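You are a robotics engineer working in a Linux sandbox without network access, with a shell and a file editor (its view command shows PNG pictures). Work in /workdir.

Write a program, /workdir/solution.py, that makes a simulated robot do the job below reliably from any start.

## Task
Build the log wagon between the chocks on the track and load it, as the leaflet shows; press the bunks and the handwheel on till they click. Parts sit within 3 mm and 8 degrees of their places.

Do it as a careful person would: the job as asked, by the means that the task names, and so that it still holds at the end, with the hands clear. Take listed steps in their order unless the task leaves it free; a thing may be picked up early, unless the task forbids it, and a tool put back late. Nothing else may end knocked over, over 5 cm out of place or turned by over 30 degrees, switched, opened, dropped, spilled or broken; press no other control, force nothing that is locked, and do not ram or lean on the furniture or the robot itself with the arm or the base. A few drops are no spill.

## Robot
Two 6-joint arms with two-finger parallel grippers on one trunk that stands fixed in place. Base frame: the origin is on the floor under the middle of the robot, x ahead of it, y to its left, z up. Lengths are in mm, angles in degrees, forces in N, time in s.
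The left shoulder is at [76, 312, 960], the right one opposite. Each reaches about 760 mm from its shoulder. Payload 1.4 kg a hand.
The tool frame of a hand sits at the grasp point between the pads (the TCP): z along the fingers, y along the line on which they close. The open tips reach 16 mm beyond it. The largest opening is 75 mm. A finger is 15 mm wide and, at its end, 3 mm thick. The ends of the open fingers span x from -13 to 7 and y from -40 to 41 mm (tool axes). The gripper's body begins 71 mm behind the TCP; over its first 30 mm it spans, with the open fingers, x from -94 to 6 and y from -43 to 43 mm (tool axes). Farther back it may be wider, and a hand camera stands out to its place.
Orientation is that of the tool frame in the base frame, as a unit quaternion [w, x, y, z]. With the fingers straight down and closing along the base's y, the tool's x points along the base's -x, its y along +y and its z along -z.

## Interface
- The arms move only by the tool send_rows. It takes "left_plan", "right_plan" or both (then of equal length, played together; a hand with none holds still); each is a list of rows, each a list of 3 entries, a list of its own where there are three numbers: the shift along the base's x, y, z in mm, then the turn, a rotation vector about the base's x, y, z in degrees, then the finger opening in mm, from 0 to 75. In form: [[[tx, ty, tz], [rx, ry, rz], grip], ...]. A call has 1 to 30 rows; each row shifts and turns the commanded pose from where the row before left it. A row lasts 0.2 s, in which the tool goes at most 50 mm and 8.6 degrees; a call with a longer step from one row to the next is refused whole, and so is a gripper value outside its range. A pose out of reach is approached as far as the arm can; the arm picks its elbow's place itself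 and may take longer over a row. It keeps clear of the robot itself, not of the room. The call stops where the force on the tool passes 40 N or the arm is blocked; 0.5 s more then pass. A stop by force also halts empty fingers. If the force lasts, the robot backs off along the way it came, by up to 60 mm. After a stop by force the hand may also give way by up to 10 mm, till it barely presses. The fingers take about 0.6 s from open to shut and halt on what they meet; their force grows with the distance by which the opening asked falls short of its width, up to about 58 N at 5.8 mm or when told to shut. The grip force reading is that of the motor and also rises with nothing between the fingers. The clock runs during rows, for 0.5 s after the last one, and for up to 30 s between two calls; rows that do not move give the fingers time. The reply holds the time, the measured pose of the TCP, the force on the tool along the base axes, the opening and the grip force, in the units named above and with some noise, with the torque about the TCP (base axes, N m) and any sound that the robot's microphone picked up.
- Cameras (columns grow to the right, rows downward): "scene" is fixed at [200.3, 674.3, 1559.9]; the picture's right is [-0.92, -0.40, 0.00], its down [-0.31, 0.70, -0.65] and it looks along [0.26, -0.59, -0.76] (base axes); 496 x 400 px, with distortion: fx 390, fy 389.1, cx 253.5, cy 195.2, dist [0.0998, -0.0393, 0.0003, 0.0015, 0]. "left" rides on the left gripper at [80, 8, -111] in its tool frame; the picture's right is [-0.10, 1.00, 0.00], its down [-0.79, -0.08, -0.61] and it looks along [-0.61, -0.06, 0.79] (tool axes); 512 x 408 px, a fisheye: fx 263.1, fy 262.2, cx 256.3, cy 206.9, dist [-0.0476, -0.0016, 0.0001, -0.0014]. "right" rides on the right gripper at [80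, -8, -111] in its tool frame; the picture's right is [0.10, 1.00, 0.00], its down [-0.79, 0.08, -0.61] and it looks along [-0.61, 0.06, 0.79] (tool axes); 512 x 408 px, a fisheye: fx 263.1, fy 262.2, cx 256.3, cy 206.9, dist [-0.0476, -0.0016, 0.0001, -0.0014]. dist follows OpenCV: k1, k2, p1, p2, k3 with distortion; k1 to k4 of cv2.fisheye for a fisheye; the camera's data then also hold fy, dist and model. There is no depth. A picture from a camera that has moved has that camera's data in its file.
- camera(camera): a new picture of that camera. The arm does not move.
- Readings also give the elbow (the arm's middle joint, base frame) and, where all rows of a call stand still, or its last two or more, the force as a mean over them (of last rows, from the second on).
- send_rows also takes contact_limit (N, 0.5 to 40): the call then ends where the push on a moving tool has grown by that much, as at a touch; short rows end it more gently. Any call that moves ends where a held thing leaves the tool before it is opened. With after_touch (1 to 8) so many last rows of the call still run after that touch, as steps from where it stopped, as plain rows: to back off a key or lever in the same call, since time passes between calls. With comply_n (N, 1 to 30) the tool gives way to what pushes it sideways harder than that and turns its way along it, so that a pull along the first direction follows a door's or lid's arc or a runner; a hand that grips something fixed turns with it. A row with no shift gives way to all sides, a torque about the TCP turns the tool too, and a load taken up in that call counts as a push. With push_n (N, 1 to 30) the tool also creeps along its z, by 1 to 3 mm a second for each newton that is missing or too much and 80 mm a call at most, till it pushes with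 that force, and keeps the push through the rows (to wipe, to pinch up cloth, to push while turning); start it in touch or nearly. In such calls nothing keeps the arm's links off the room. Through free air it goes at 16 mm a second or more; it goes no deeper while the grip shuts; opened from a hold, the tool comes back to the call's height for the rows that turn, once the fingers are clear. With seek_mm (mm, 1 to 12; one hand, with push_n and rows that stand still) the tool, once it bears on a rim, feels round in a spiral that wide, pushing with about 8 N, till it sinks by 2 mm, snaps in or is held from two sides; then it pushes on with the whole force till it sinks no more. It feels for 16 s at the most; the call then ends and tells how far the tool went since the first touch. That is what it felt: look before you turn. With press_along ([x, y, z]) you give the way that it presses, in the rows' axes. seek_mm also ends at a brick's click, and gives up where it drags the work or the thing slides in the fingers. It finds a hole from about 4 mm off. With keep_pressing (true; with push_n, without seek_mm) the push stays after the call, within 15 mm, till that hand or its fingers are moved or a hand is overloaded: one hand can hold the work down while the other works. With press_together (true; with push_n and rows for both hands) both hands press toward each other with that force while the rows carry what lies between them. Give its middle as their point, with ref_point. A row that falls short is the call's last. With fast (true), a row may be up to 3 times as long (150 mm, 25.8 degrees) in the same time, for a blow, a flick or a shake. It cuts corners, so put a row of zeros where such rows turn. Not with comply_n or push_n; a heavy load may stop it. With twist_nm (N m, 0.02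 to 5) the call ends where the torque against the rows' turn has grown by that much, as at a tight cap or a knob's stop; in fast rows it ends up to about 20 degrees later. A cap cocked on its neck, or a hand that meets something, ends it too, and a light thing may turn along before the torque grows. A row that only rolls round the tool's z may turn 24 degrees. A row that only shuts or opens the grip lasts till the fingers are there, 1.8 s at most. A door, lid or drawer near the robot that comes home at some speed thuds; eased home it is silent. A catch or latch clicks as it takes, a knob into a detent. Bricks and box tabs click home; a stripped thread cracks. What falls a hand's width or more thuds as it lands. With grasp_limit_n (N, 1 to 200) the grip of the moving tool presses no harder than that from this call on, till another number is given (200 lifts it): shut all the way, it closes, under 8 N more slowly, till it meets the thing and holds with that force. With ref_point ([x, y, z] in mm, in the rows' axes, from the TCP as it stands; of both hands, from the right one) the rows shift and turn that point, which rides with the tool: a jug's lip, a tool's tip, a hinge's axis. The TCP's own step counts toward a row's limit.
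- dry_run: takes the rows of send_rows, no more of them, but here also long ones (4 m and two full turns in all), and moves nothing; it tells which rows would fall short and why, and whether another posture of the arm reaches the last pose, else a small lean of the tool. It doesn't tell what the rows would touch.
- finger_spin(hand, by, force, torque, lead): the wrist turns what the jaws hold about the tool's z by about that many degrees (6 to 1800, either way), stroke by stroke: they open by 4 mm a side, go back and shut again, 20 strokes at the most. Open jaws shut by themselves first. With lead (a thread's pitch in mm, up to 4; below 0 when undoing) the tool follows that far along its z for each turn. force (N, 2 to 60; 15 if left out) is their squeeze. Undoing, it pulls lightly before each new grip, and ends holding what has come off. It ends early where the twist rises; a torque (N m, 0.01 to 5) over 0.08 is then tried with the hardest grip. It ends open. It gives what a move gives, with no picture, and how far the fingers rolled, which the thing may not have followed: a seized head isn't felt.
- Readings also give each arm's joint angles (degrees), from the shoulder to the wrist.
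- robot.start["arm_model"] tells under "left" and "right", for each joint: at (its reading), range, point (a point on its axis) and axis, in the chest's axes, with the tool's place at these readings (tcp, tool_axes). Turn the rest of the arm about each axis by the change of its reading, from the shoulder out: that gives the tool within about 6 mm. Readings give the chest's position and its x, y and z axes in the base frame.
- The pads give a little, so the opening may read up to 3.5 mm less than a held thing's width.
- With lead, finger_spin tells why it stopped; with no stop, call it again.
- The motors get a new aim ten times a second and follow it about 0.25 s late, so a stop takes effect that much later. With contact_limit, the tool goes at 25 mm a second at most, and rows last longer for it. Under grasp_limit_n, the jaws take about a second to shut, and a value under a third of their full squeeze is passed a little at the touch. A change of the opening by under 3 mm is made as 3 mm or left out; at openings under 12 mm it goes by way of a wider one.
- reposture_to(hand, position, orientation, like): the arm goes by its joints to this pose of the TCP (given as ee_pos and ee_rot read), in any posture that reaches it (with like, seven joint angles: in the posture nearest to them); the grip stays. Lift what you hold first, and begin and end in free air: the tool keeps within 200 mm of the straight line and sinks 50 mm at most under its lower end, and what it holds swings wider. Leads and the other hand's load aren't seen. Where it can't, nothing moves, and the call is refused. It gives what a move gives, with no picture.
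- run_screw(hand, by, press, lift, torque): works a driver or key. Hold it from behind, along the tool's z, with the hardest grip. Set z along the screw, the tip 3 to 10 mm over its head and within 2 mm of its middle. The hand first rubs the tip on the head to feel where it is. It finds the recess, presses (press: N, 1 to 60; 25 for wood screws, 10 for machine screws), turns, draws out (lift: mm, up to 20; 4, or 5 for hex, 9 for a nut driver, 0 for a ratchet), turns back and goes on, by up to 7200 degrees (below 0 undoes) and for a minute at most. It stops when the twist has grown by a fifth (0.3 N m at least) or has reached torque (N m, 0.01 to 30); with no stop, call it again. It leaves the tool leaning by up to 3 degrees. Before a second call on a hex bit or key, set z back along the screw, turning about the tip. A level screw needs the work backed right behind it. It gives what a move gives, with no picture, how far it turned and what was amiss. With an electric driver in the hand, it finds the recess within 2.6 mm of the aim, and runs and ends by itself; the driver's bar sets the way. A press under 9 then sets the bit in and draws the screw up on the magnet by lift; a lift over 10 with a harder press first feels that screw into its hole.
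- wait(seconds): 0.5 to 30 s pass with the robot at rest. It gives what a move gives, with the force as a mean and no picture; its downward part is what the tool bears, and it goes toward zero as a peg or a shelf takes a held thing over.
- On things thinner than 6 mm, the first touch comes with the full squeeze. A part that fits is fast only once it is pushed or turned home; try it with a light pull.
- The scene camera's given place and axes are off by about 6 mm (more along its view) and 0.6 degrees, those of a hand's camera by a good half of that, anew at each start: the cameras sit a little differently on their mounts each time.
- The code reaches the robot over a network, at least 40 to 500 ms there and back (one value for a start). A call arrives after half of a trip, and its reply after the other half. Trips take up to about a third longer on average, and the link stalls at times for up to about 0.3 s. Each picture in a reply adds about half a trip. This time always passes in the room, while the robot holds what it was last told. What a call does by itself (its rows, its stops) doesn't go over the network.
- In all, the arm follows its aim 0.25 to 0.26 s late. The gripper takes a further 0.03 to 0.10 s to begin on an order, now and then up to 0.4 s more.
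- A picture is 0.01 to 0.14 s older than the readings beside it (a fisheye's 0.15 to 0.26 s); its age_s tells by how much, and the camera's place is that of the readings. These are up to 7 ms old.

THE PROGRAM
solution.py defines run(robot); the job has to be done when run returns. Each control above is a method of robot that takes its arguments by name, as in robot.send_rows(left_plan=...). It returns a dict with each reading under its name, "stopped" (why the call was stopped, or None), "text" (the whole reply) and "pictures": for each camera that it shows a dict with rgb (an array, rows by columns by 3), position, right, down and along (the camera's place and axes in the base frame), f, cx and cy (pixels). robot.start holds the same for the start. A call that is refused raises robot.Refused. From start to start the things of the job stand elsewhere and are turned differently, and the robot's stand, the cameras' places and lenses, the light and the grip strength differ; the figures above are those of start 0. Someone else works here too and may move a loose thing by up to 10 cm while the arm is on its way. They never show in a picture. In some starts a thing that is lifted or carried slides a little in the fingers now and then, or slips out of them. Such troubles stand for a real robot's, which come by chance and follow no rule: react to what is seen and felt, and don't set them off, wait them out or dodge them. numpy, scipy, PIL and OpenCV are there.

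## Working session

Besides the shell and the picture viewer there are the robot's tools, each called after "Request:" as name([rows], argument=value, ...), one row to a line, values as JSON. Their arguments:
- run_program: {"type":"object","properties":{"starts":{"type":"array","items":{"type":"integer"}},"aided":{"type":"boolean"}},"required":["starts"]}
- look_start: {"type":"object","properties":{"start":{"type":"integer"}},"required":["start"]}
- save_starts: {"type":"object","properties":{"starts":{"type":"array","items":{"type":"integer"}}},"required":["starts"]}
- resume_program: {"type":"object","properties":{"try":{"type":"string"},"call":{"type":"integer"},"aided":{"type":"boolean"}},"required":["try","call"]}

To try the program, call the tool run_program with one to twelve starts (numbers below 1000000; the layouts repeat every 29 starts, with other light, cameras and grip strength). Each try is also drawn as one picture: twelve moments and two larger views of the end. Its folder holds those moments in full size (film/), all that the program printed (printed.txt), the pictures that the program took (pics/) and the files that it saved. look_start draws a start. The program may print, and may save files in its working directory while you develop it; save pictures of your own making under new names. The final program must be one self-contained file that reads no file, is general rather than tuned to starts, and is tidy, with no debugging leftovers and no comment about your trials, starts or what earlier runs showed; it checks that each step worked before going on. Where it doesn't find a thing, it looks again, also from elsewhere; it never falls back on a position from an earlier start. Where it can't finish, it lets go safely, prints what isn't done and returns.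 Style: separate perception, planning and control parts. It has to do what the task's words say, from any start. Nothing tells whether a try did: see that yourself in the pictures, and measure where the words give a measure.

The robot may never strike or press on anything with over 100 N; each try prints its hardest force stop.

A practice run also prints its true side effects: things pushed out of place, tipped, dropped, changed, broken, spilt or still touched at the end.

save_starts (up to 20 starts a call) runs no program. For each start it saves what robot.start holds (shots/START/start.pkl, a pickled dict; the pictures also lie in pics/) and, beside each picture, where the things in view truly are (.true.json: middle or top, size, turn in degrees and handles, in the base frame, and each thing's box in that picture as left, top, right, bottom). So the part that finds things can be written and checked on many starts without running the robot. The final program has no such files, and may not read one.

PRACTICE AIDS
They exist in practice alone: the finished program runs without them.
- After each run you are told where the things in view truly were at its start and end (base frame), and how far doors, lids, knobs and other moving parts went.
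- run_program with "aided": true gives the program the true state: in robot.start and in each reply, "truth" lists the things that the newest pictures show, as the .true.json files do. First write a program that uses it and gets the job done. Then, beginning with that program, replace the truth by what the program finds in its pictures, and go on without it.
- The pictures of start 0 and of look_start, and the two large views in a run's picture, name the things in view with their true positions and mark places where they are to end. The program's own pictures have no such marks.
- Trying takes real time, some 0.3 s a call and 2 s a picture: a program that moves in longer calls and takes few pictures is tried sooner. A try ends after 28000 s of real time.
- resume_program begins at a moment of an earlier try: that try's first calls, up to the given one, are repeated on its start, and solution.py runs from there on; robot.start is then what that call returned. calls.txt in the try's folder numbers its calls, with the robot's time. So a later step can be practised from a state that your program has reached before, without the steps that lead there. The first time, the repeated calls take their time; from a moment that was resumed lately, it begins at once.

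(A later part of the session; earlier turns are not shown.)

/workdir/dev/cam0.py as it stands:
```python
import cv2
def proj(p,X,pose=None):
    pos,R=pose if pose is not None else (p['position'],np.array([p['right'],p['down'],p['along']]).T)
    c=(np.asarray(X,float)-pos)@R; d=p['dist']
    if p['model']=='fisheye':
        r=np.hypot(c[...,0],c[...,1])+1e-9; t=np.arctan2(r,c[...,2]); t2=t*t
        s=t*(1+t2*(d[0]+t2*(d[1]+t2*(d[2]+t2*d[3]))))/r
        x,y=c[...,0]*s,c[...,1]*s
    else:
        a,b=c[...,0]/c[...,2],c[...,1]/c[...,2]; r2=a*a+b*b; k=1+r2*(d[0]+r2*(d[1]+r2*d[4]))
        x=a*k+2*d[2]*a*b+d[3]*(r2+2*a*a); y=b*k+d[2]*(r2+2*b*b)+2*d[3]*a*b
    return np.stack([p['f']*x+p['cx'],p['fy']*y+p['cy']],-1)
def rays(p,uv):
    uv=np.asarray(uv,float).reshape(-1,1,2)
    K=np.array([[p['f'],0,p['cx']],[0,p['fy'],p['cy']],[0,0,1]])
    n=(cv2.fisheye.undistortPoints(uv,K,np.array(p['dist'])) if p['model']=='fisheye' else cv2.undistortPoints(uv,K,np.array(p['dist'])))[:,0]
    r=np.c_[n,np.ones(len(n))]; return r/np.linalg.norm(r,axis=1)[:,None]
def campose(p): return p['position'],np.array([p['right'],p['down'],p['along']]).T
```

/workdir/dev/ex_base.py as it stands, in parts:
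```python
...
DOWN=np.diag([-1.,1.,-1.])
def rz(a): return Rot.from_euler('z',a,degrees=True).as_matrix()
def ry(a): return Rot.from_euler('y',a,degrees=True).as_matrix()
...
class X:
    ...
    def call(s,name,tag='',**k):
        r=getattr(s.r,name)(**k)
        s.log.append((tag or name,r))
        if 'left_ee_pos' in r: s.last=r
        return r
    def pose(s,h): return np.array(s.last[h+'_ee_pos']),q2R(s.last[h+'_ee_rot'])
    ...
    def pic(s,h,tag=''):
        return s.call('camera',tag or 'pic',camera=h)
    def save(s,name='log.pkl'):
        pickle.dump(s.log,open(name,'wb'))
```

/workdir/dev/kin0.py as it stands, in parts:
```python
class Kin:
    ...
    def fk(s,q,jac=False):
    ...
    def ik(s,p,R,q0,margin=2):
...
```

View /workdir/v/a.png

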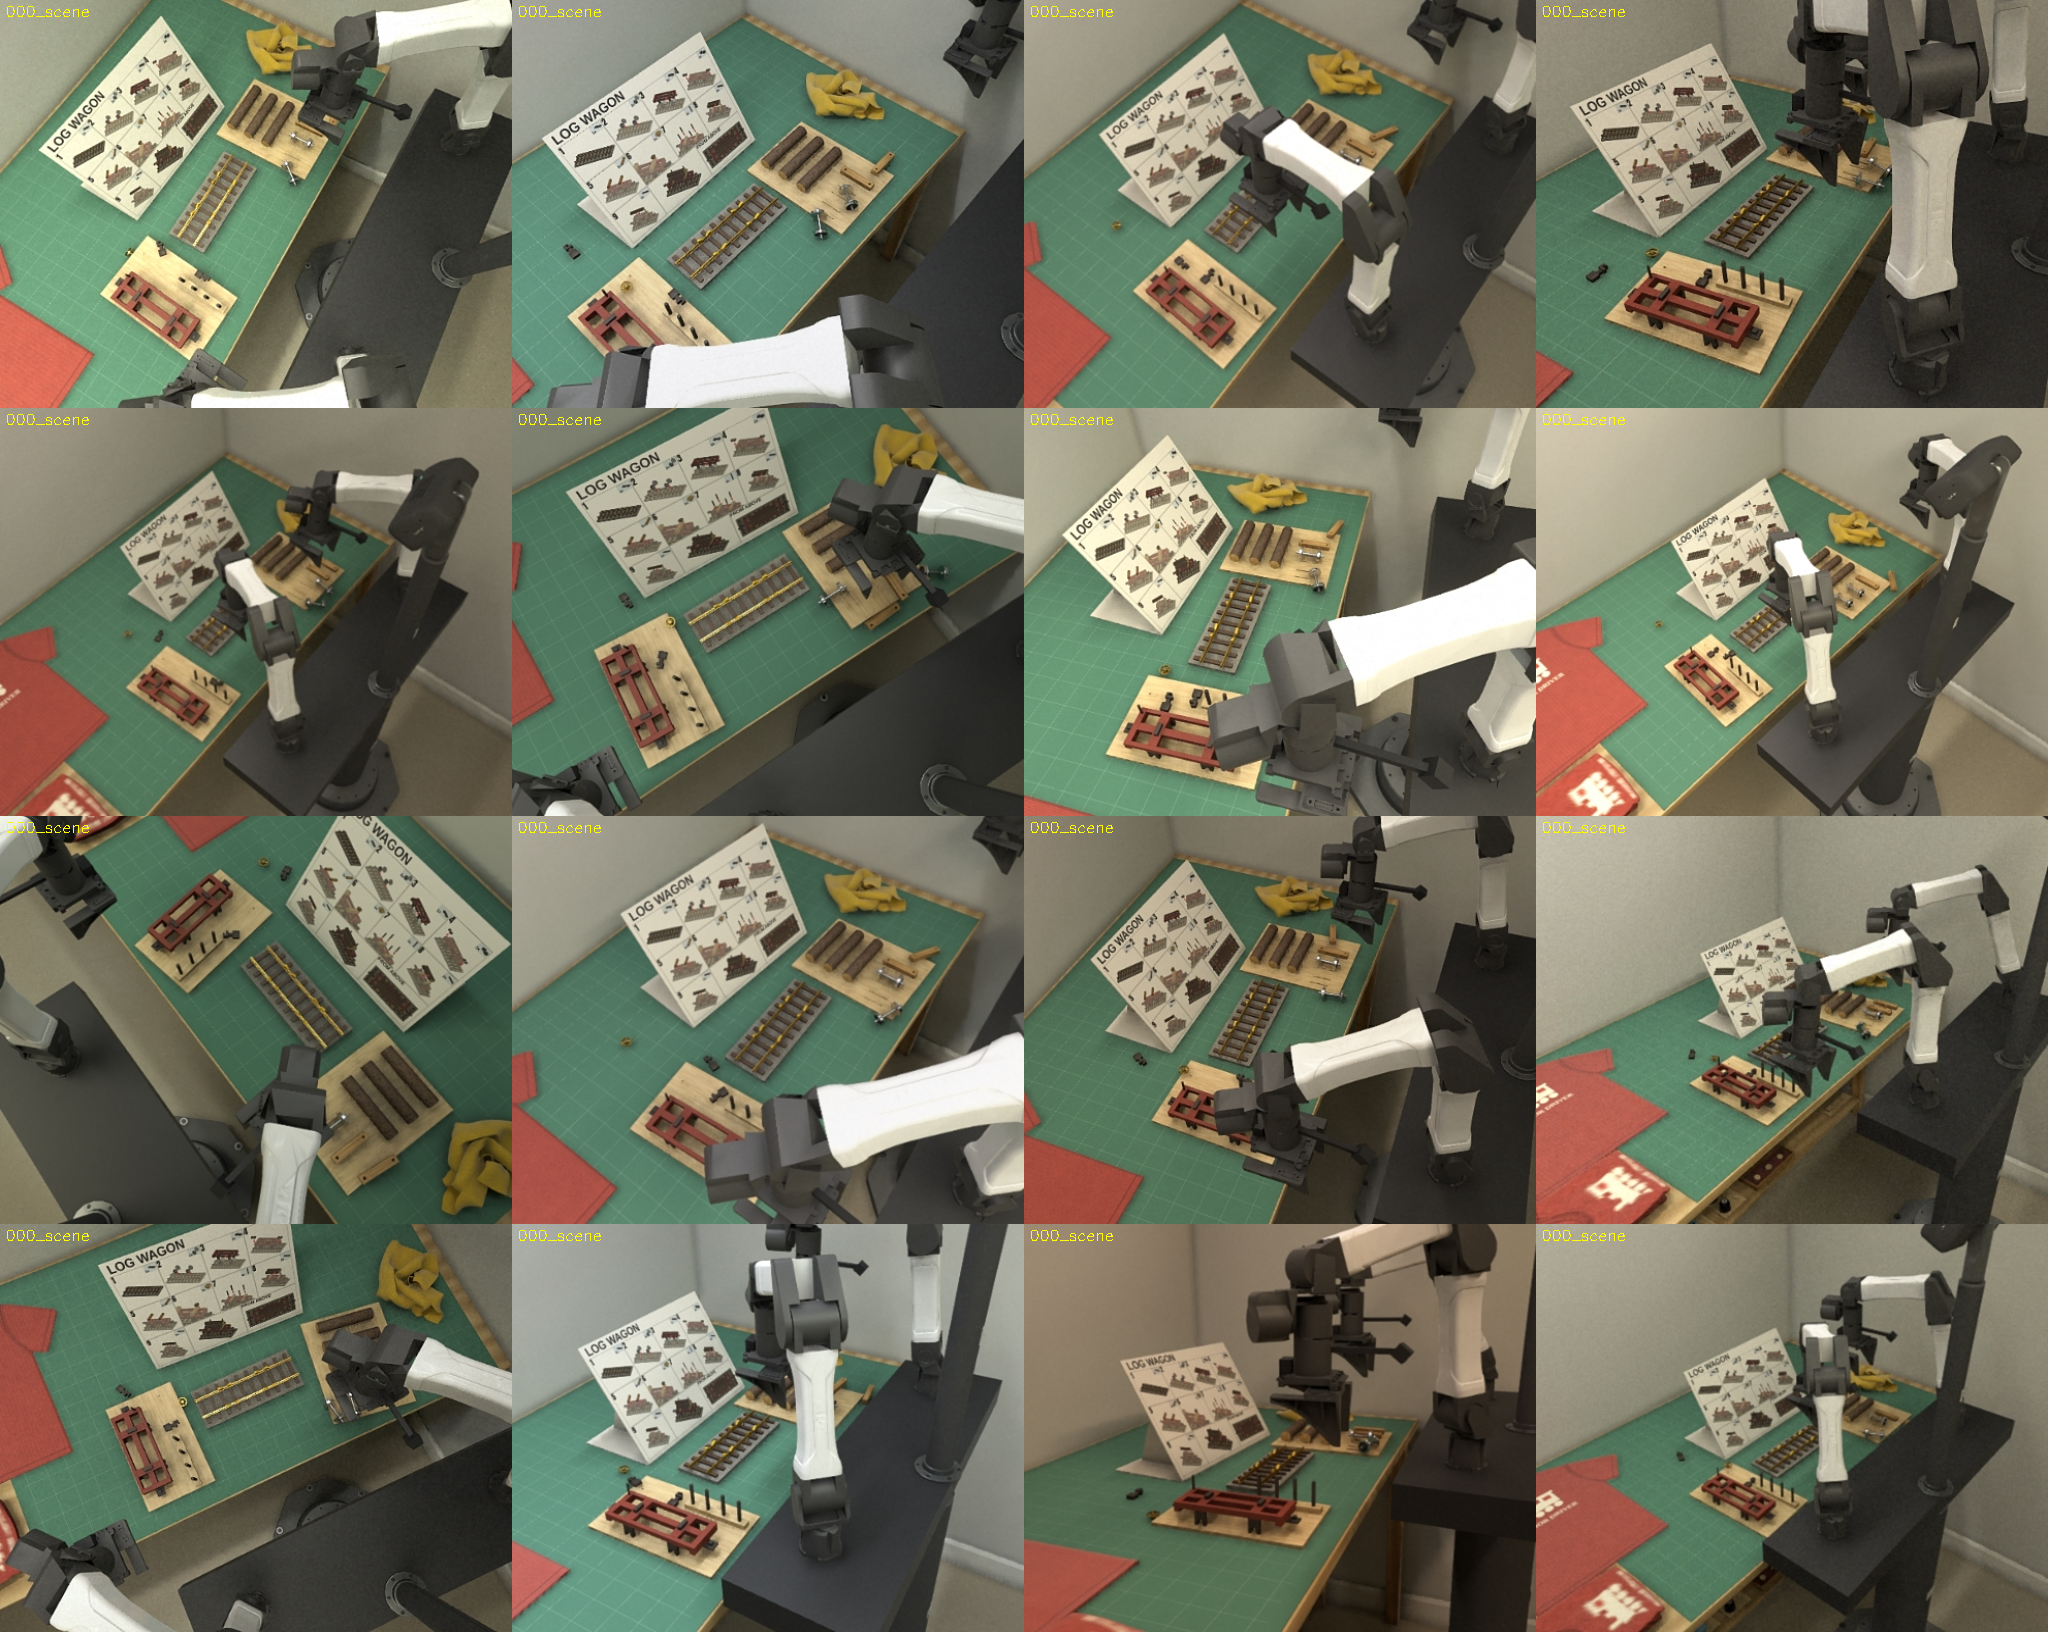

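```bash
cd /workdir; cat >> dev/ex_base.py <<'EOF'
class Y(X):
    """commanded pose is tracked; joint-space paths"""
    def __init__(s,robot):
        super().__init__(robot)
        s.K={h:Kin(robot.start,h) for h in('left','right')}
        s.cmd={h:s.pose(h) for h in s.K}
    def q(s,h): return np.array(s.last[h+'_joint angles'])[Kin.IDX]
    def send(s,h,poses,hold=1,**k):
        p0,R0=s.cmd[h]; rows=[]
        for p,R in poses:
            rows.append([list(p-p0),list(Rot.from_matrix(R@R0.T).as_rotvec(degrees=True)),min(75,s.grip[h])]); p0,R0=p,R
        rows+=[[[0,0,0],[0,0,0],min(75,s.grip[h])]]*hold
        for i in range(0,len(rows),30): r=s.call('send_rows',**{h+'_plan':rows[i:i+30]},**k)
        s.cmd[h]=(p0,R0); p1,R1=s.pose(h); r['cmd']=(h,p0,R0)
        ex=[l for l in r['text'].split('\n') if not any(l.startswith(k) for k in('left_','right_','chest','time','left joints','right joints'))]
        print(len(s.log)-1,h,p0,'err',p1-p0,Rot.from_matrix(R1@R0.T).as_rotvec(degrees=True),r['stopped'],r[h+'_wrist_force'],s.q(h),ex)
        return r
    def jgo(s,h,p,R,g=None,**k):
        if g is not None: s.grip[h]=g
        K=s.K[h]; q0,_=K.ik(*s.cmd[h],s.q(h)); q1,e=K.ik(np.array(p,float),R,np.array([q0[0],45,70,45,90,q0[5]]))
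        if e>1 or q1[2]<22: print('unreachable',p,e,q1); return None
        for n in range(1,200):
            P=[K.fk(q0+(q1-q0)*i/n) for i in range(n+1)]
            if all(np.linalg.norm(a[0]-b[0])<40 and Rot.from_matrix(a[1]@b[1].T).magnitude()<np.radians(7.5) for a,b in zip(P,P[1:])) and np.abs(q1-q0).max()/n<10: break
        return s.send(h,P[1:],**k)
    def lgo(s,h,p,R=None,g=None,step=30,**k):
        if g is not None: s.grip[h]=g
        p0,R0=s.cmd[h]; R=R0 if R is None else R
        d=np.array(p,float)-p0; w=Rot.from_matrix(R@R0.T).as_rotvec()
        n=int(max(1,np.ceil(np.linalg.norm(d)/step),np.ceil(np.degrees(np.linalg.norm(w))/7.5)))
        return s.send(h,[(p0+d*i/n,Rot.from_rotvec(w*i/n).as_matrix()@R0) for i in range(1,n+1)],**k)
EOF
cat > dev/ex2.py <<'EOF'
def run(robot):
    x=Y(robot)
    try:
        up=np.array([0.485,0,0.875]); n=np.array([0.875,0,-0.485])
        for h,cols in(('left',(205,100)),('right',(-5,-110))):
            sg=1 if h=='left' else -1
            x.jgo(h,[450,sg*250,950],ry(-45)@DOWN)
            for y in cols:
                for v in(215,130,45):
                    c=np.array([580,y,745])+up*v
                    yaw=np.degrees(np.arctan2(y-sg*300,600))*0.6
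                    if x.jgo(h,c+up*45-n*40,rz(yaw)@ry(-52)@DOWN,hold=2): x.pic(h)
            x.jgo(h,[450,sg*250,950],ry(-45)@DOWN)
            x.jgo(h,[400,sg*350,900],DOWN)
        h='left'
        for ax in range(3):
            for s in [1]*6+[-1]*8:
                x.lgo(h,x.cmd[h][0]+np.eye(3)[ax]*s)
        for i in range(3): x.lgo(h,x.cmd[h][0],hold=5)
    finally:
        x.save()
EOF
cat dev/ex_base.py dev/kin0.py dev/ex2.py > solution.py
```

```text
(no output)
```

Request:
run_program(starts=[4])

```text
start 4: the program ran to its end; ended at 95 s after 73 calls; force stops 0; side effects: none; picture: runs/005_start4/film.png
truly, at the start (base frame, mm): wheelset middle [292.0, -56.0, 764.0], turned 33.0 degrees; wheelset middle [310.0, -160.0, 768.0], turned -88.0 degrees; wagon frame middle [401.0, 402.0, 785.0], turned -5.0 degrees; knuckle coupler middle [426.0, 312.0, 756.0], turned -95.0 degrees; knuckle coupler middle [490.0, 286.0, 756.0], turned -42.0 degrees; stake middle [272.0, 325.0, 783.0], turned -95.0 degrees; stake middle [309.0, 321.0, 783.0], turned -95.0 degrees; stake middle [346.0, 318.0, 783.0], turned -95.0 degrees; stake middle [383.0, 315.0, 783.0], turned -95.0 degrees; log middle [506.0, -169.0, 765.0], turned -88.0 degrees; log middle [450.0, -170.0, 765.0], turned -88.0 degrees; log middle [394.0, -172.0, 765.0], turned -88.0 degrees; log bunk middle [272.0, -230.0, 757.0], turned 98.0 degrees; log bunk middle [313.0, -292.0, 755.0], turned 78.0 degrees; brake handwheel middle [627.0, 332.0, 748.0], turned -155.0 degrees; chocked track middle [435.0, 100.0, 758.0], turned -90.0 degrees
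truly, at the end (base frame, mm): wheelset middle [292.0, -56.0, 764.0], turned 33.0 degrees; wheelset middle [310.0, -160.0, 768.0], turned -88.0 degrees; wagon frame middle [401.0, 402.0, 785.0], turned -5.0 degrees; knuckle coupler middle [426.0, 312.0, 756.0], turned -95.0 degrees; knuckle coupler middle [490.0, 286.0, 756.0], turned -42.0 degrees; stake middle [272.0, 325.0, 783.0], turned -95.0 degrees; stake middle [309.0, 321.0, 783.0], turned -95.0 degrees; stake middle [346.0, 318.0, 783.0], turned -95.0 degrees; stake middle [383.0, 315.0, 783.0], turned -95.0 degrees; log middle [506.0, -169.0, 765.0], turned -88.0 degrees; log middle [450.0, -170.0, 765.0], turned -88.0 degrees; log middle [394.0, -172.0, 765.0], turned -88.0 degrees; log bunk middle [272.0, -230.0, 757.0], turned 98.0 degrees; log bunk middle [313.0, -292.0, 755.0], turned 78.0 degrees; brake handwheel middle [627.0, 332.0, 748.0], turned -155.0 degrees; wagon frame board middle [398.0, 362.0, 752.0], turned -95.0 degrees
 349.02 900.  ] err [ 0.93  1.18 -0.1 ] [ 0.23 -0.   -0.46] None [0.0, 0.5, -0.2] [-7.3 27.  89.3 63.6 90.2 -7.9] []
56 left [397.97 348.02 900.  ] err [1.13 1.38 0.2 ] [ 0.23 -0.   -0.58] None [-0.2, 0.2, -0.7] [-7.2 27.  89.3 63.7 90.2 -7.8] []
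57 left [397.97 348.02 901.  ] err [ 1.13  1.48 -0.7 ] [ 0.23 -0.   -0.46] None [2.8, 0.5, -0.5] [-7.2 27.  89.3 63.7 90.2 -7.8] []
58 left [397.97 348.02 902.  ] err [ 0.93  1.48 -1.4 ] [ 0.23 -0.   -0.46] None [-0.2, -0.4, -1.3] [-7.2 27.  89.3 63.8 90.2 -7.8] []
59 left [397.97 348.02 903.  ] err [ 0.23  1.48 -1.2 ] [ 0.23 -0.   -0.46] None [3.2, 1.2, -0.8] [-7.2 26.8 89.3 64.  90.2 -7.8] []
60 left [397.97 348.02 904.  ] err [-0.57  1.88 -1.7 ] [ 0.11  0.23 -0.46] None [1.1, 0.0, -2.0] [-7.4 26.7 89.3 64.2 90.2 -7.8] []
61 left [397.97 348.02 905.  ] err [-0.57  1.88 -2.6 ] [ 0.11  0.23 -0.46] None [1.3, -0.3, -1.8] [-7.4 26.7 89.2 64.2 90.2 -7.8] []
62 left [397.97 348.02 906.  ] err [ 0.03  1.38 -2.5 ] [ 0.11  0.11 -0.46] None [-0.8, -0.7, -1.9] [-7.3 26.7 89.  64.5 90.2 -7.8] []
63 left [397.97 348.02 905.  ] err [-0.07  1.28 -1.3 ] [ 0.11  0.11 -0.46] None [3.2, 0.9, -0.7] [-7.2 26.7 89.  64.5 90.2 -7.7] []
64 left [397.97 348.02 904.  ] err [-0.37  1.48 -0.8 ] [ 0.11  0.23 -0.46] None [1.4, 0.7, -0.5] [-7.3 26.7 89.  64.4 90.1 -7.7] []
65 left [397.97 348.02 903.  ] err [-0.67  1.58  0.  ] [ 0.11  0.23 -0.46] None [2.1, 0.5, 1.7] [-7.3 26.7 89.1 64.4 90.1 -7.8] []
66 left [397.97 348.02 902.  ] err [-1.77  1.18 -0.1 ] [ 0.11  0.34 -0.46] None [0.5, 0.6, 0.0] [-7.3 26.7 89.4 64.3 90.1 -7.7] []
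67 left [397.97 348.02 901.  ] err [-2.07  1.38  0.4 ] [ 0.11  0.46 -0.46] None [1.7, -0.8, 1.5] [-7.3 26.7 89.5 64.3 90.1 -7.8] []
68 left [397.97 348.02 900.  ] err [-1.77  1.38  1.2 ] [ 0.11  0.46 -0.46] None [-0.5, 0.3, -0.6] [-7.3 26.8 89.5 64.2 90.1 -7.7] []
69 left [397.97 348.02 899.  ] err [-1.47  2.78  1.5 ] [ 0.11  0.34 -0.35] None [-2.0, -1.2, 0.4] [-7.5 26.8 89.5 64.  90.1 -7.8] []
70 left [397.97 348.02 898.  ] err [-1.17  2.48  2.1 ] [ 0.11  0.34 -0.35] None [-2.0, -0.3, -0.1] [-7.4 26.9 89.5 63.9 90.1 -7.8] []
71 left [397.97 348.02 898.  ] err [-1.07  2.48  2.  ] [ 0.11  0.34 -0.35] None [-1.3, -0.6, 0.5] [-7.4 26.9 89.5 63.9 90.1 -7.8] []
72 left [397.97 348.02 898.  ] err [-1.07  2.38  1.9 ] [ 0.11  0.34 -0.35] None [-1.1, -1.0, 0.8] [-7.4 26.9 89.5 63.9 90.1 -7.8] []
73 left [397.97 348.02 898.  ] err [-1.07  2.38  1.9 ] [ 0.11  0.34 -0.35] None [-2.0, 0.4, 1.0] [-7.4 26.9 89.5 63.9 90.1 -7.8] []
```

```bash
cd /workdir; cut -c1-170 runs/005_start4/printed.txt | head -44; ls runs/005_start4/pics/*.png; python3 - <<'EOF'
import pickle,cv2,numpy as np
L=pickle.load(open('runs/005_start4/log.pkl','rb'))
ims=[]
for t,r in L[1:]:
    for c,p in r['pictures'].items():
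        im=np.ascontiguousarray(p['rgb'][::-1,::-1,::-1])[160:,96:416]
        ims.append(cv2.resize(im,None,fx=2,fy=2,interpolation=cv2.INTER_CUBIC))
while len(ims)<12: ims.append(ims[0]*0)
cv2.imwrite('v/a.png',np.hstack([np.vstack(ims[i:i+3]) for i in range(0,6,3)]))
cv2.imwrite('v/b.png',np.hstack([np.vstack(ims[i:i+3]) for i in range(6,12,3)]))
EOF
```

```text
1 left [449.91 250.07 950.03] err [-2.31 -0.27 -2.53] [-0.45  1.22  0.19] None [2.5, -0.8, 0.1] [  9.2  -0.9 121.3  16.2  96.1   7.1] []
2 left [671.04 205.01 991.87] err [ 0.86 -0.71  4.13] [-0.34 -0.85  0.53] None [-6.6, 0.0, -1.6] [ 9.6 44.1 53.6 29.5 93.7  3.1] []
4 left [629.82 205.01 917.48] err [-1.82  2.49 -3.18] [-0.    1.02  0.27] None [5.1, -1.7, -0.6] [10.1 36.1 84.6  8.4 93.8  3.2] []
6 left [588.61 205.01 843.11] err [-1.91  1.69 -4.51] [ 0.04  0.97 -0.35] None [4.3, -1.4, -2.7] [ 11.   35.6 104.7 -11.2  94.    3.3] []
8 left [671.06 100.01 991.88] err [-0.06 -2.31 -0.68] [-0.09 -0.34 -0.59] None [-7.0, 2.9, -1.9] [19.6 55.2 34.3 38.4 96.2  4.8] []
10 left [629.86 100.01 917.51] err [-2.26 -1.81 -4.21] [ 0.34  1.   -0.7 ] None [5.3, -1.7, -0.6] [21.2 42.6 73.8 13.  97.4  5.8] []
12 left [588.64 100.01 843.14] err [-1.64  0.29 -5.44] [ 0.47  1.25 -0.65] None [4.6, -1.3, -1.8] [22.7 41.2 94.7 -6.1 98.6  6.8] []
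14 left [449.89 250.14 950.01] err [ 3.21  2.16 -0.41] [ 0.15 -0.67 -0.06] None [2.0, -0.1, 0.1] [  9.   -1.1 122.   13.8  96.5   6.2] []
15 left [399.97 350.02 900.  ] err [1.73 0.88 0.1 ] [ 0.46 -0.69  0.57] None [-3.6, -1.3, -0.5] [-7.4 26.9 89.3 63.  90.4 -6.9] []
16 right [ 449.99 -250.    950.  ] err [-5.09 -0.8  -3.  ] [ 0.5   1.06 -0.29] None [3.7, 1.0, 1.0] [  9.1  -1.6 122.1  15.9  96.1   7.1] []
unreachable [671.1  -5.  991.9] 22.339691642588416 [27.52 58.99 30.   37.82 99.2   7.12]
17 right [629.87  -5.   917.52] err [1.23 0.7  6.38] [ 0.4  -0.61  0.69] None [-6.5, -4.4, -0.4] [ 29.5  52.5  54.6  20.9 100.4   8.2] []
19 right [588.65  -5.   843.15] err [-2.65 -3.6  -2.35] [-0.53  0.92  0.6 ] None [5.2, 3.2, -1.0] [ 31.6  48.6  80.3   1.1 102.1   9.6] []
21 right [ 671.06 -110.01  991.88] err [0.64 0.41 4.32] [ 0.33 -0.89 -0.59] None [-4.1, -1.0, -0.5] [18.7 53.  37.7 36.6 96.8  5.4] []
23 right [ 629.85 -110.01  917.51] err [-1.75 -1.19 -1.71] [-0.31  0.64  0.45] None [5.1, 2.1, 0.6] [19.9 41.4 75.5 12.2 97.1  5.5] []
25 right [ 588.64 -110.01  843.14] err [-5.04  0.11 -4.84] [-0.63  0.77  0.8 ] None [4.2, 1.3, -1.8] [22.  39.9 97.3 -7.8 98.6  6.4] []
27 right [ 449.89 -250.12  950.01] err [ 3.31 -0.38 -0.51] [-0.46 -0.52 -0.07] None [2.9, 0.7, -0.2] [  9.5  -0.9 121.9  13.8  97.2   6.3] []
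28 right [ 399.97 -350.02  900.  ] err [ 2.73 -1.58  2.  ] [-0.69 -0.57 -0.57] None [-4.4, 0.6, -1.5] [-7.4 27.2 88.5 63.7 90.7 -6.7] []
29 left [400.97 350.02 900.  ] err [0.83 0.38 0.4 ] [ 0.34 -0.57  0.34] None [-3.2, -1.0, -1.2] [-7.3 27.1 89.  63.3 90.3 -7. ] []
30 left [401.97 350.02 900.  ] err [0.63 0.08 0.7 ] [ 0.34 -0.57  0.34] None [-4.4, -0.3, -0.4] [-7.3 27.2 88.7 63.4 90.3 -7. ] []
31 left [402.97 350.02 900.  ] err [ 1.13 -0.32  1.  ] [ 0.34 -0.69  0.23] None [-4.3, -0.7, -0.5] [-7.2 27.4 88.4 63.5 90.3 -7. ] []
32 left [403.97 350.02 900.  ] err [ 0.13 -0.32  1.  ] [ 0.34 -0.57  0.23] None [-3.5, -0.1, -0.6] [-7.2 27.5 88.3 63.5 90.3 -7. ] []
33 left [404.97 350.02 900.  ] err [0.23 0.28 1.7 ] [ 0.34 -0.57  0.34] None [-5.2, -0.5, -0.5] [-7.3 27.7 87.8 63.8 90.3 -7. ] []
34 left [405.97 350.02 900.  ] err [-0.77  0.68  1.3 ] [ 0.34 -0.57  0.34] None [-4.1, -0.5, -0.6] [-7.4 27.8 87.7 63.9 90.3 -7. ] []
35 left [404.97 350.02 900.  ] err [0.53 0.38 0.8 ] [ 0.34 -0.46  0.34] None [0.6, -0.4, 1.3] [-7.3 27.9 87.7 63.8 90.3 -7. ] []
36 left [403.97 350.02 900.  ] err [ 0.03  0.18 -0.1 ] [ 0.34 -0.35  0.34] None [2.1, 0.8, 0.4] [-7.3 27.9 88.  63.8 90.3 -7. ] []
37 left [402.97 350.02 900.  ] err [-0.67  0.28 -1.5 ] [0.23 0.11 0.34] None [2.7, 0.2, 0.4] [-7.3 27.8 88.4 63.8 90.2 -7.1] []
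38 left [401.97 350.02 900.  ] err [-1.67  0.38 -1.6 ] [0.23 0.34 0.34] None [3.9, 0.6, -0.5] [-7.4 27.7 88.8 63.8 90.2 -7.1] []
39 left [400.97 350.02 900.  ] err [-2.67 -0.52 -1.6 ] [0.23 0.46 0.34] None [4.9, 1.0, 0.2] [-7.3 27.4 89.2 63.8 90.2 -7.1] []
40 left [399.97 350.02 900.  ] err [-2.77 -0.42 -1.7 ] [0.23 0.46 0.23] None [4.2, 0.4, 1.2] [-7.3 27.2 89.6 63.7 90.2 -7.1] []
41 left [398.97 350.02 900.  ] err [-1.67 -0.42 -1.7 ] [0.23 0.34 0.23] None [4.2, 0.6, -0.1] [-7.3 27.2 89.6 63.6 90.2 -7.1] []
42 left [397.97 350.02 900.  ] err [-0.87 -0.22 -1.8 ] [0.23 0.34 0.34] None [4.2, 1.0, -0.4] [-7.3 27.1 89.7 63.6 90.2 -7.1] []
43 left [397.97 351.02 900.  ] err [-1.57 -0.22 -1.5 ] [0.23 0.46 0.46] None [3.2, -0.1, 0.0] [-7.5 27.  89.8 63.6 90.2 -7.2] []
44 left [397.97 352.02 900.  ] err [-1.67 -0.12 -1.4 ] [0.23 0.46 0.46] None [-0.6, -0.5, -1.4] [-7.7 27.  89.8 63.6 90.2 -7.3] []
45 left [397.97 353.02 900.  ] err [-0.27  0.68 -0.9 ] [0.23 0.23 0.34] None [-1.8, -0.6, -1.6] [-8.  27.  89.5 63.6 90.2 -7.6] []
46 left [397.97 354.02 900.  ] err [-0.17  0.28 -0.3 ] [0.23 0.11 0.34] None [-2.0, -0.8, -1.5] [-8.1 27.  89.4 63.7 90.2 -7.7] []
47 left [397.97 355.02 900.  ] err [-0.47  1.08 -0.6 ] [0.23 0.11 0.34] None [0.6, 0.0, -0.4] [-8.3 27.  89.4 63.6 90.2 -7.9] []
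48 left [397.97 356.02 900.  ] err [-0.37  0.58 -0.5 ] [0.23 0.11 0.34] None [-1.7, -0.5, -0.8] [-8.4 27.  89.4 63.6 90.2 -8. ] []
49 left [397.97 355.02 900.  ] err [ 0.43  0.58 -0.3 ] [ 0.23 -0.    0.23] None [-2.6, -0.3, 0.6] [-8.2 27.1 89.3 63.6 90.2 -8. ] []
50 left [397.97 354.02 900.  ] err [ 0.53  0.58 -0.1 ] [ 0.23 -0.    0.11] None [1.0, 0.6, 0.8] [-8.  27.  89.3 63.6 90.2 -8. ] []
51 left [397.97 353.02 900.  ] err [ 0.43  1.48 -0.1 ] [ 0.23 -0.    0.11] None [1.1, 0.4, 0.1] [-8.  27.  89.3 63.6 90.2 -8. ] []
52 left [397.97 352.02 900.  ] err [1.33 1.18 0.2 ] [ 0.23 -0.12 -0.12] None [-4.4, 0.7, -1.1] [-7.8 27.1 89.2 63.6 90.2 -7.9] []
53 left [397.97 351.02 900.  ] err [1.33 2.18 0.4 ] [ 0.23 -0.12 -0.12] None [0.2, 0.0, 0.3] [-7.8 27.  89.2 63.7 90.2 -7.9] []
54 left [397.97 350.02 900.  ] err [0.83 1.68 0.1 ] [ 0.23 -0.   -0.35] None [2.0, -0.1, 0.5] [-7.6 27.  89.3 63.7 90.2 -7.9] []
runs/005_start4/pics/000_left.png
runs/005_start4/pics/000_right.png
runs/005_start4/pics/000_scene.png
runs/005_start4/pics/003_left.png
runs/005_start4/pics/006_left.png
runs/005_start4/pics/008_left.png
runs/005_start4/pics/011_left.png
runs/005_start4/pics/013_left.png
runs/005_start4/pics/015_left.png
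runs/005_start4/pics/022_right.png
runs/005_start4/pics/024_right.png
runs/005_start4/pics/026_right.png
runs/005_start4/pics/029_right.png
runs/005_start4/pics/031_right.png
```

View /workdir/v/a.png

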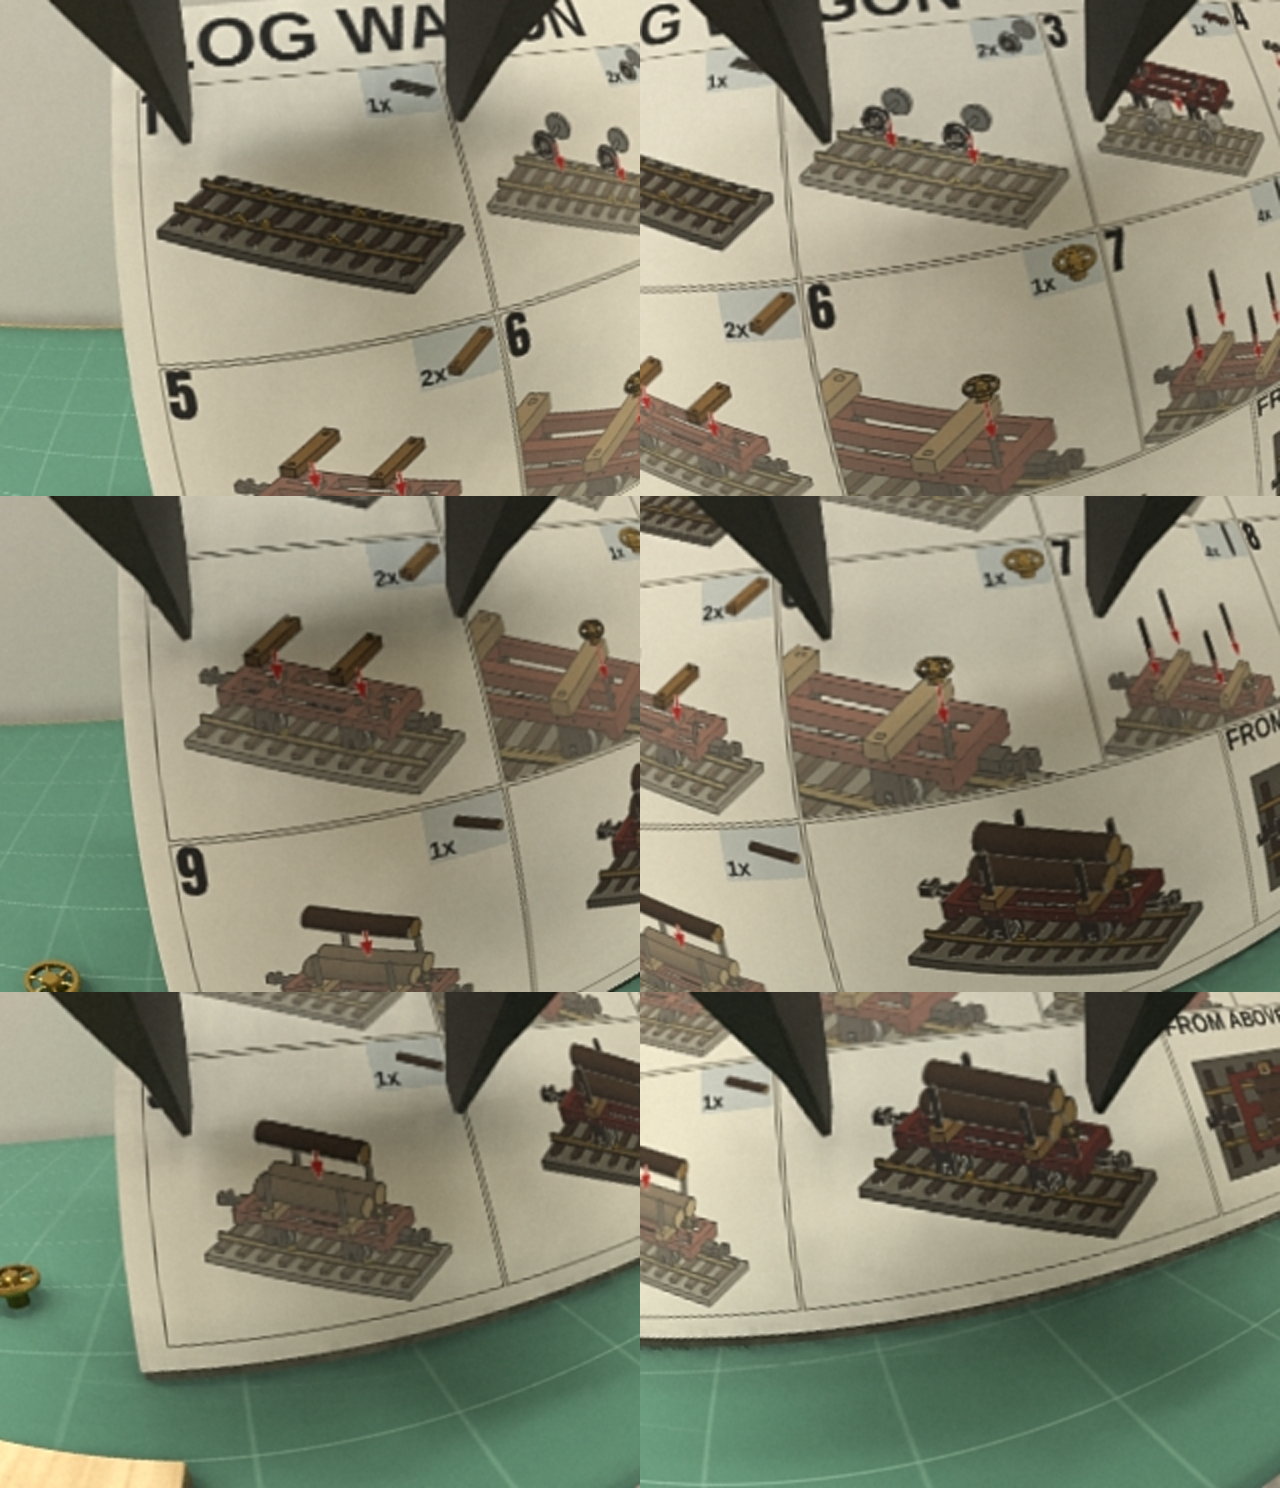

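View /workdir/v/b.png

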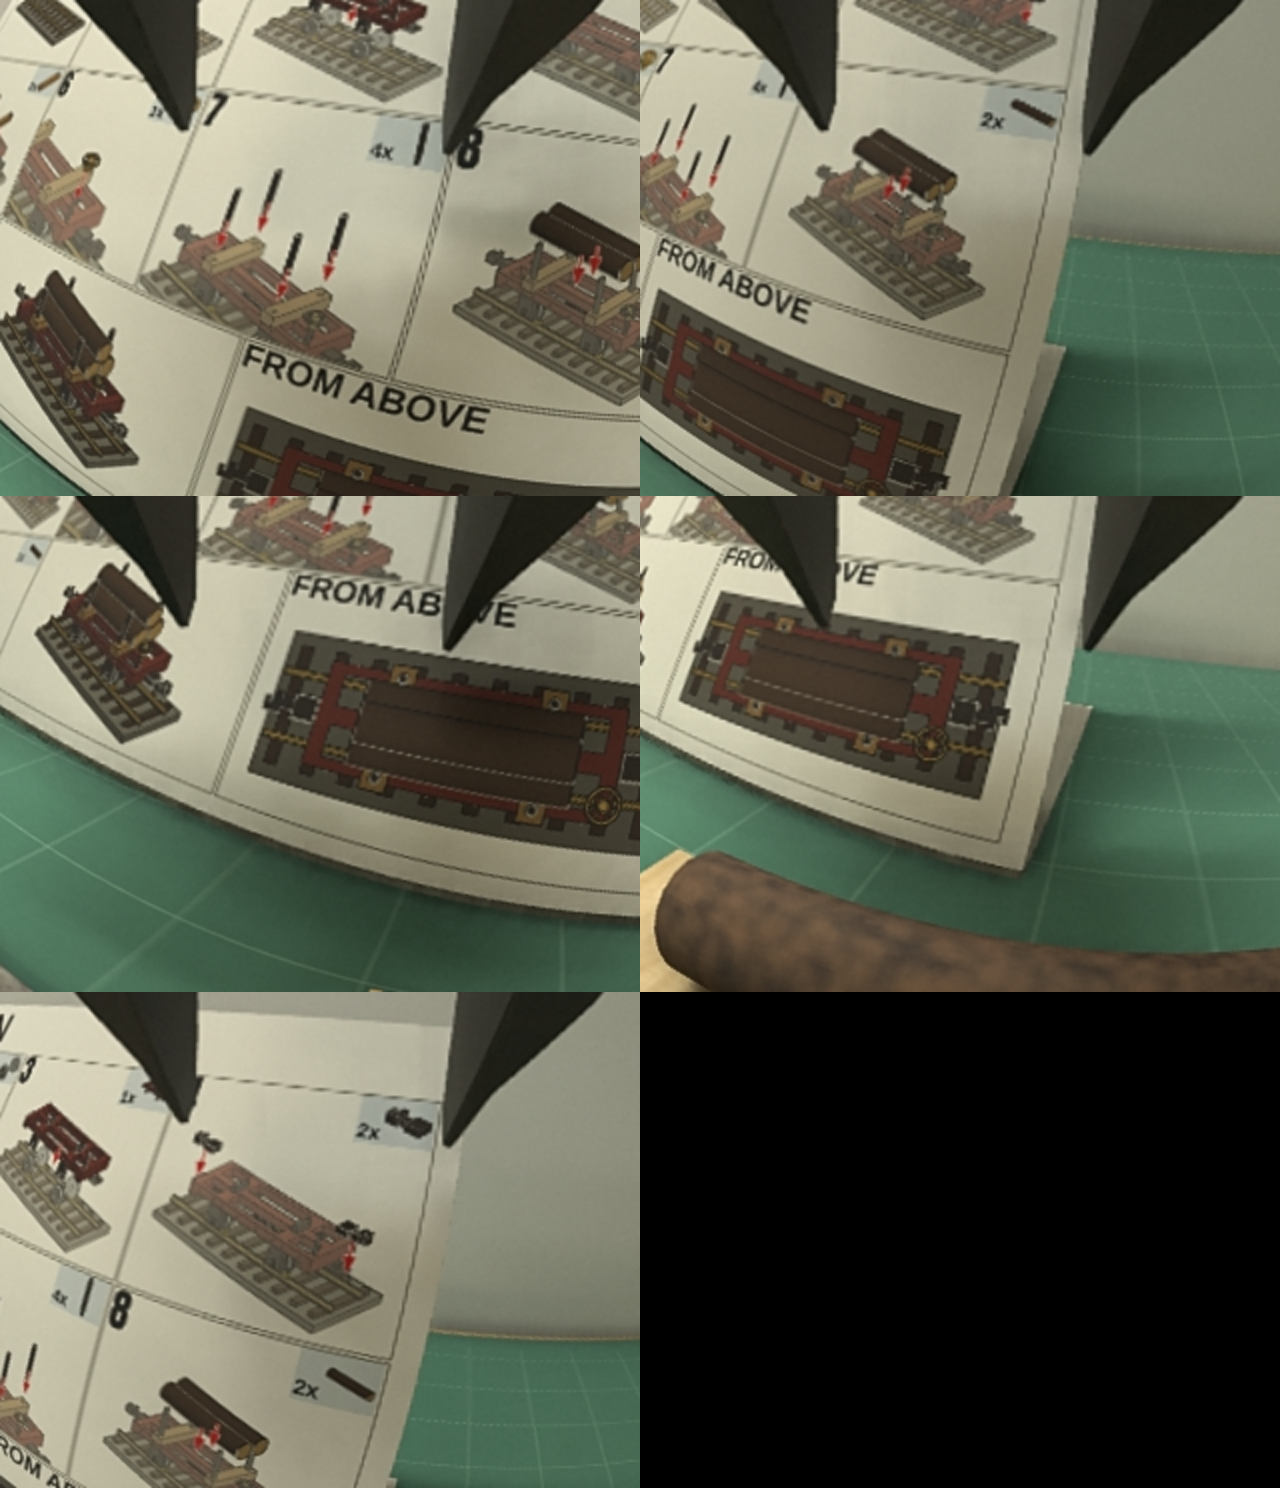

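```bash
cd /workdir; cat > /tmp/t.py <<'EOF'
exec(open('dev/ex_base.py').read()); exec(open('dev/cam0.py').read())
L=pickle.load(open('runs/004_start0/log.pkl','rb'))
P=[p for t,r in L[1:] for c,p in r['pictures'].items() if c!='scene']
out=[]
for i in (0,6,9,13):
    p=P[i]; im=p['rgb'].astype(np.float32)
    g=np.log(im.sum(2)+10)
    r=cv2.GaussianBlur(g,(0,0),0.7)-cv2.GaussianBlur(g,(0,0),2.5)
    out.append(np.clip(128+r*2000,0,255))
cv2.imwrite('v/a.png',cv2.resize(np.vstack([np.hstack(out[:2]),np.hstack(out[2:])]),None,fx=1.5,fy=1.5))
EOF
python3 /tmp/t.py
```

```text
[ WARN:0@0.072] global loadsave.cpp:1063 imwrite_ Unsupported depth image for selected encoder is fallbacked to CV_8U.
```

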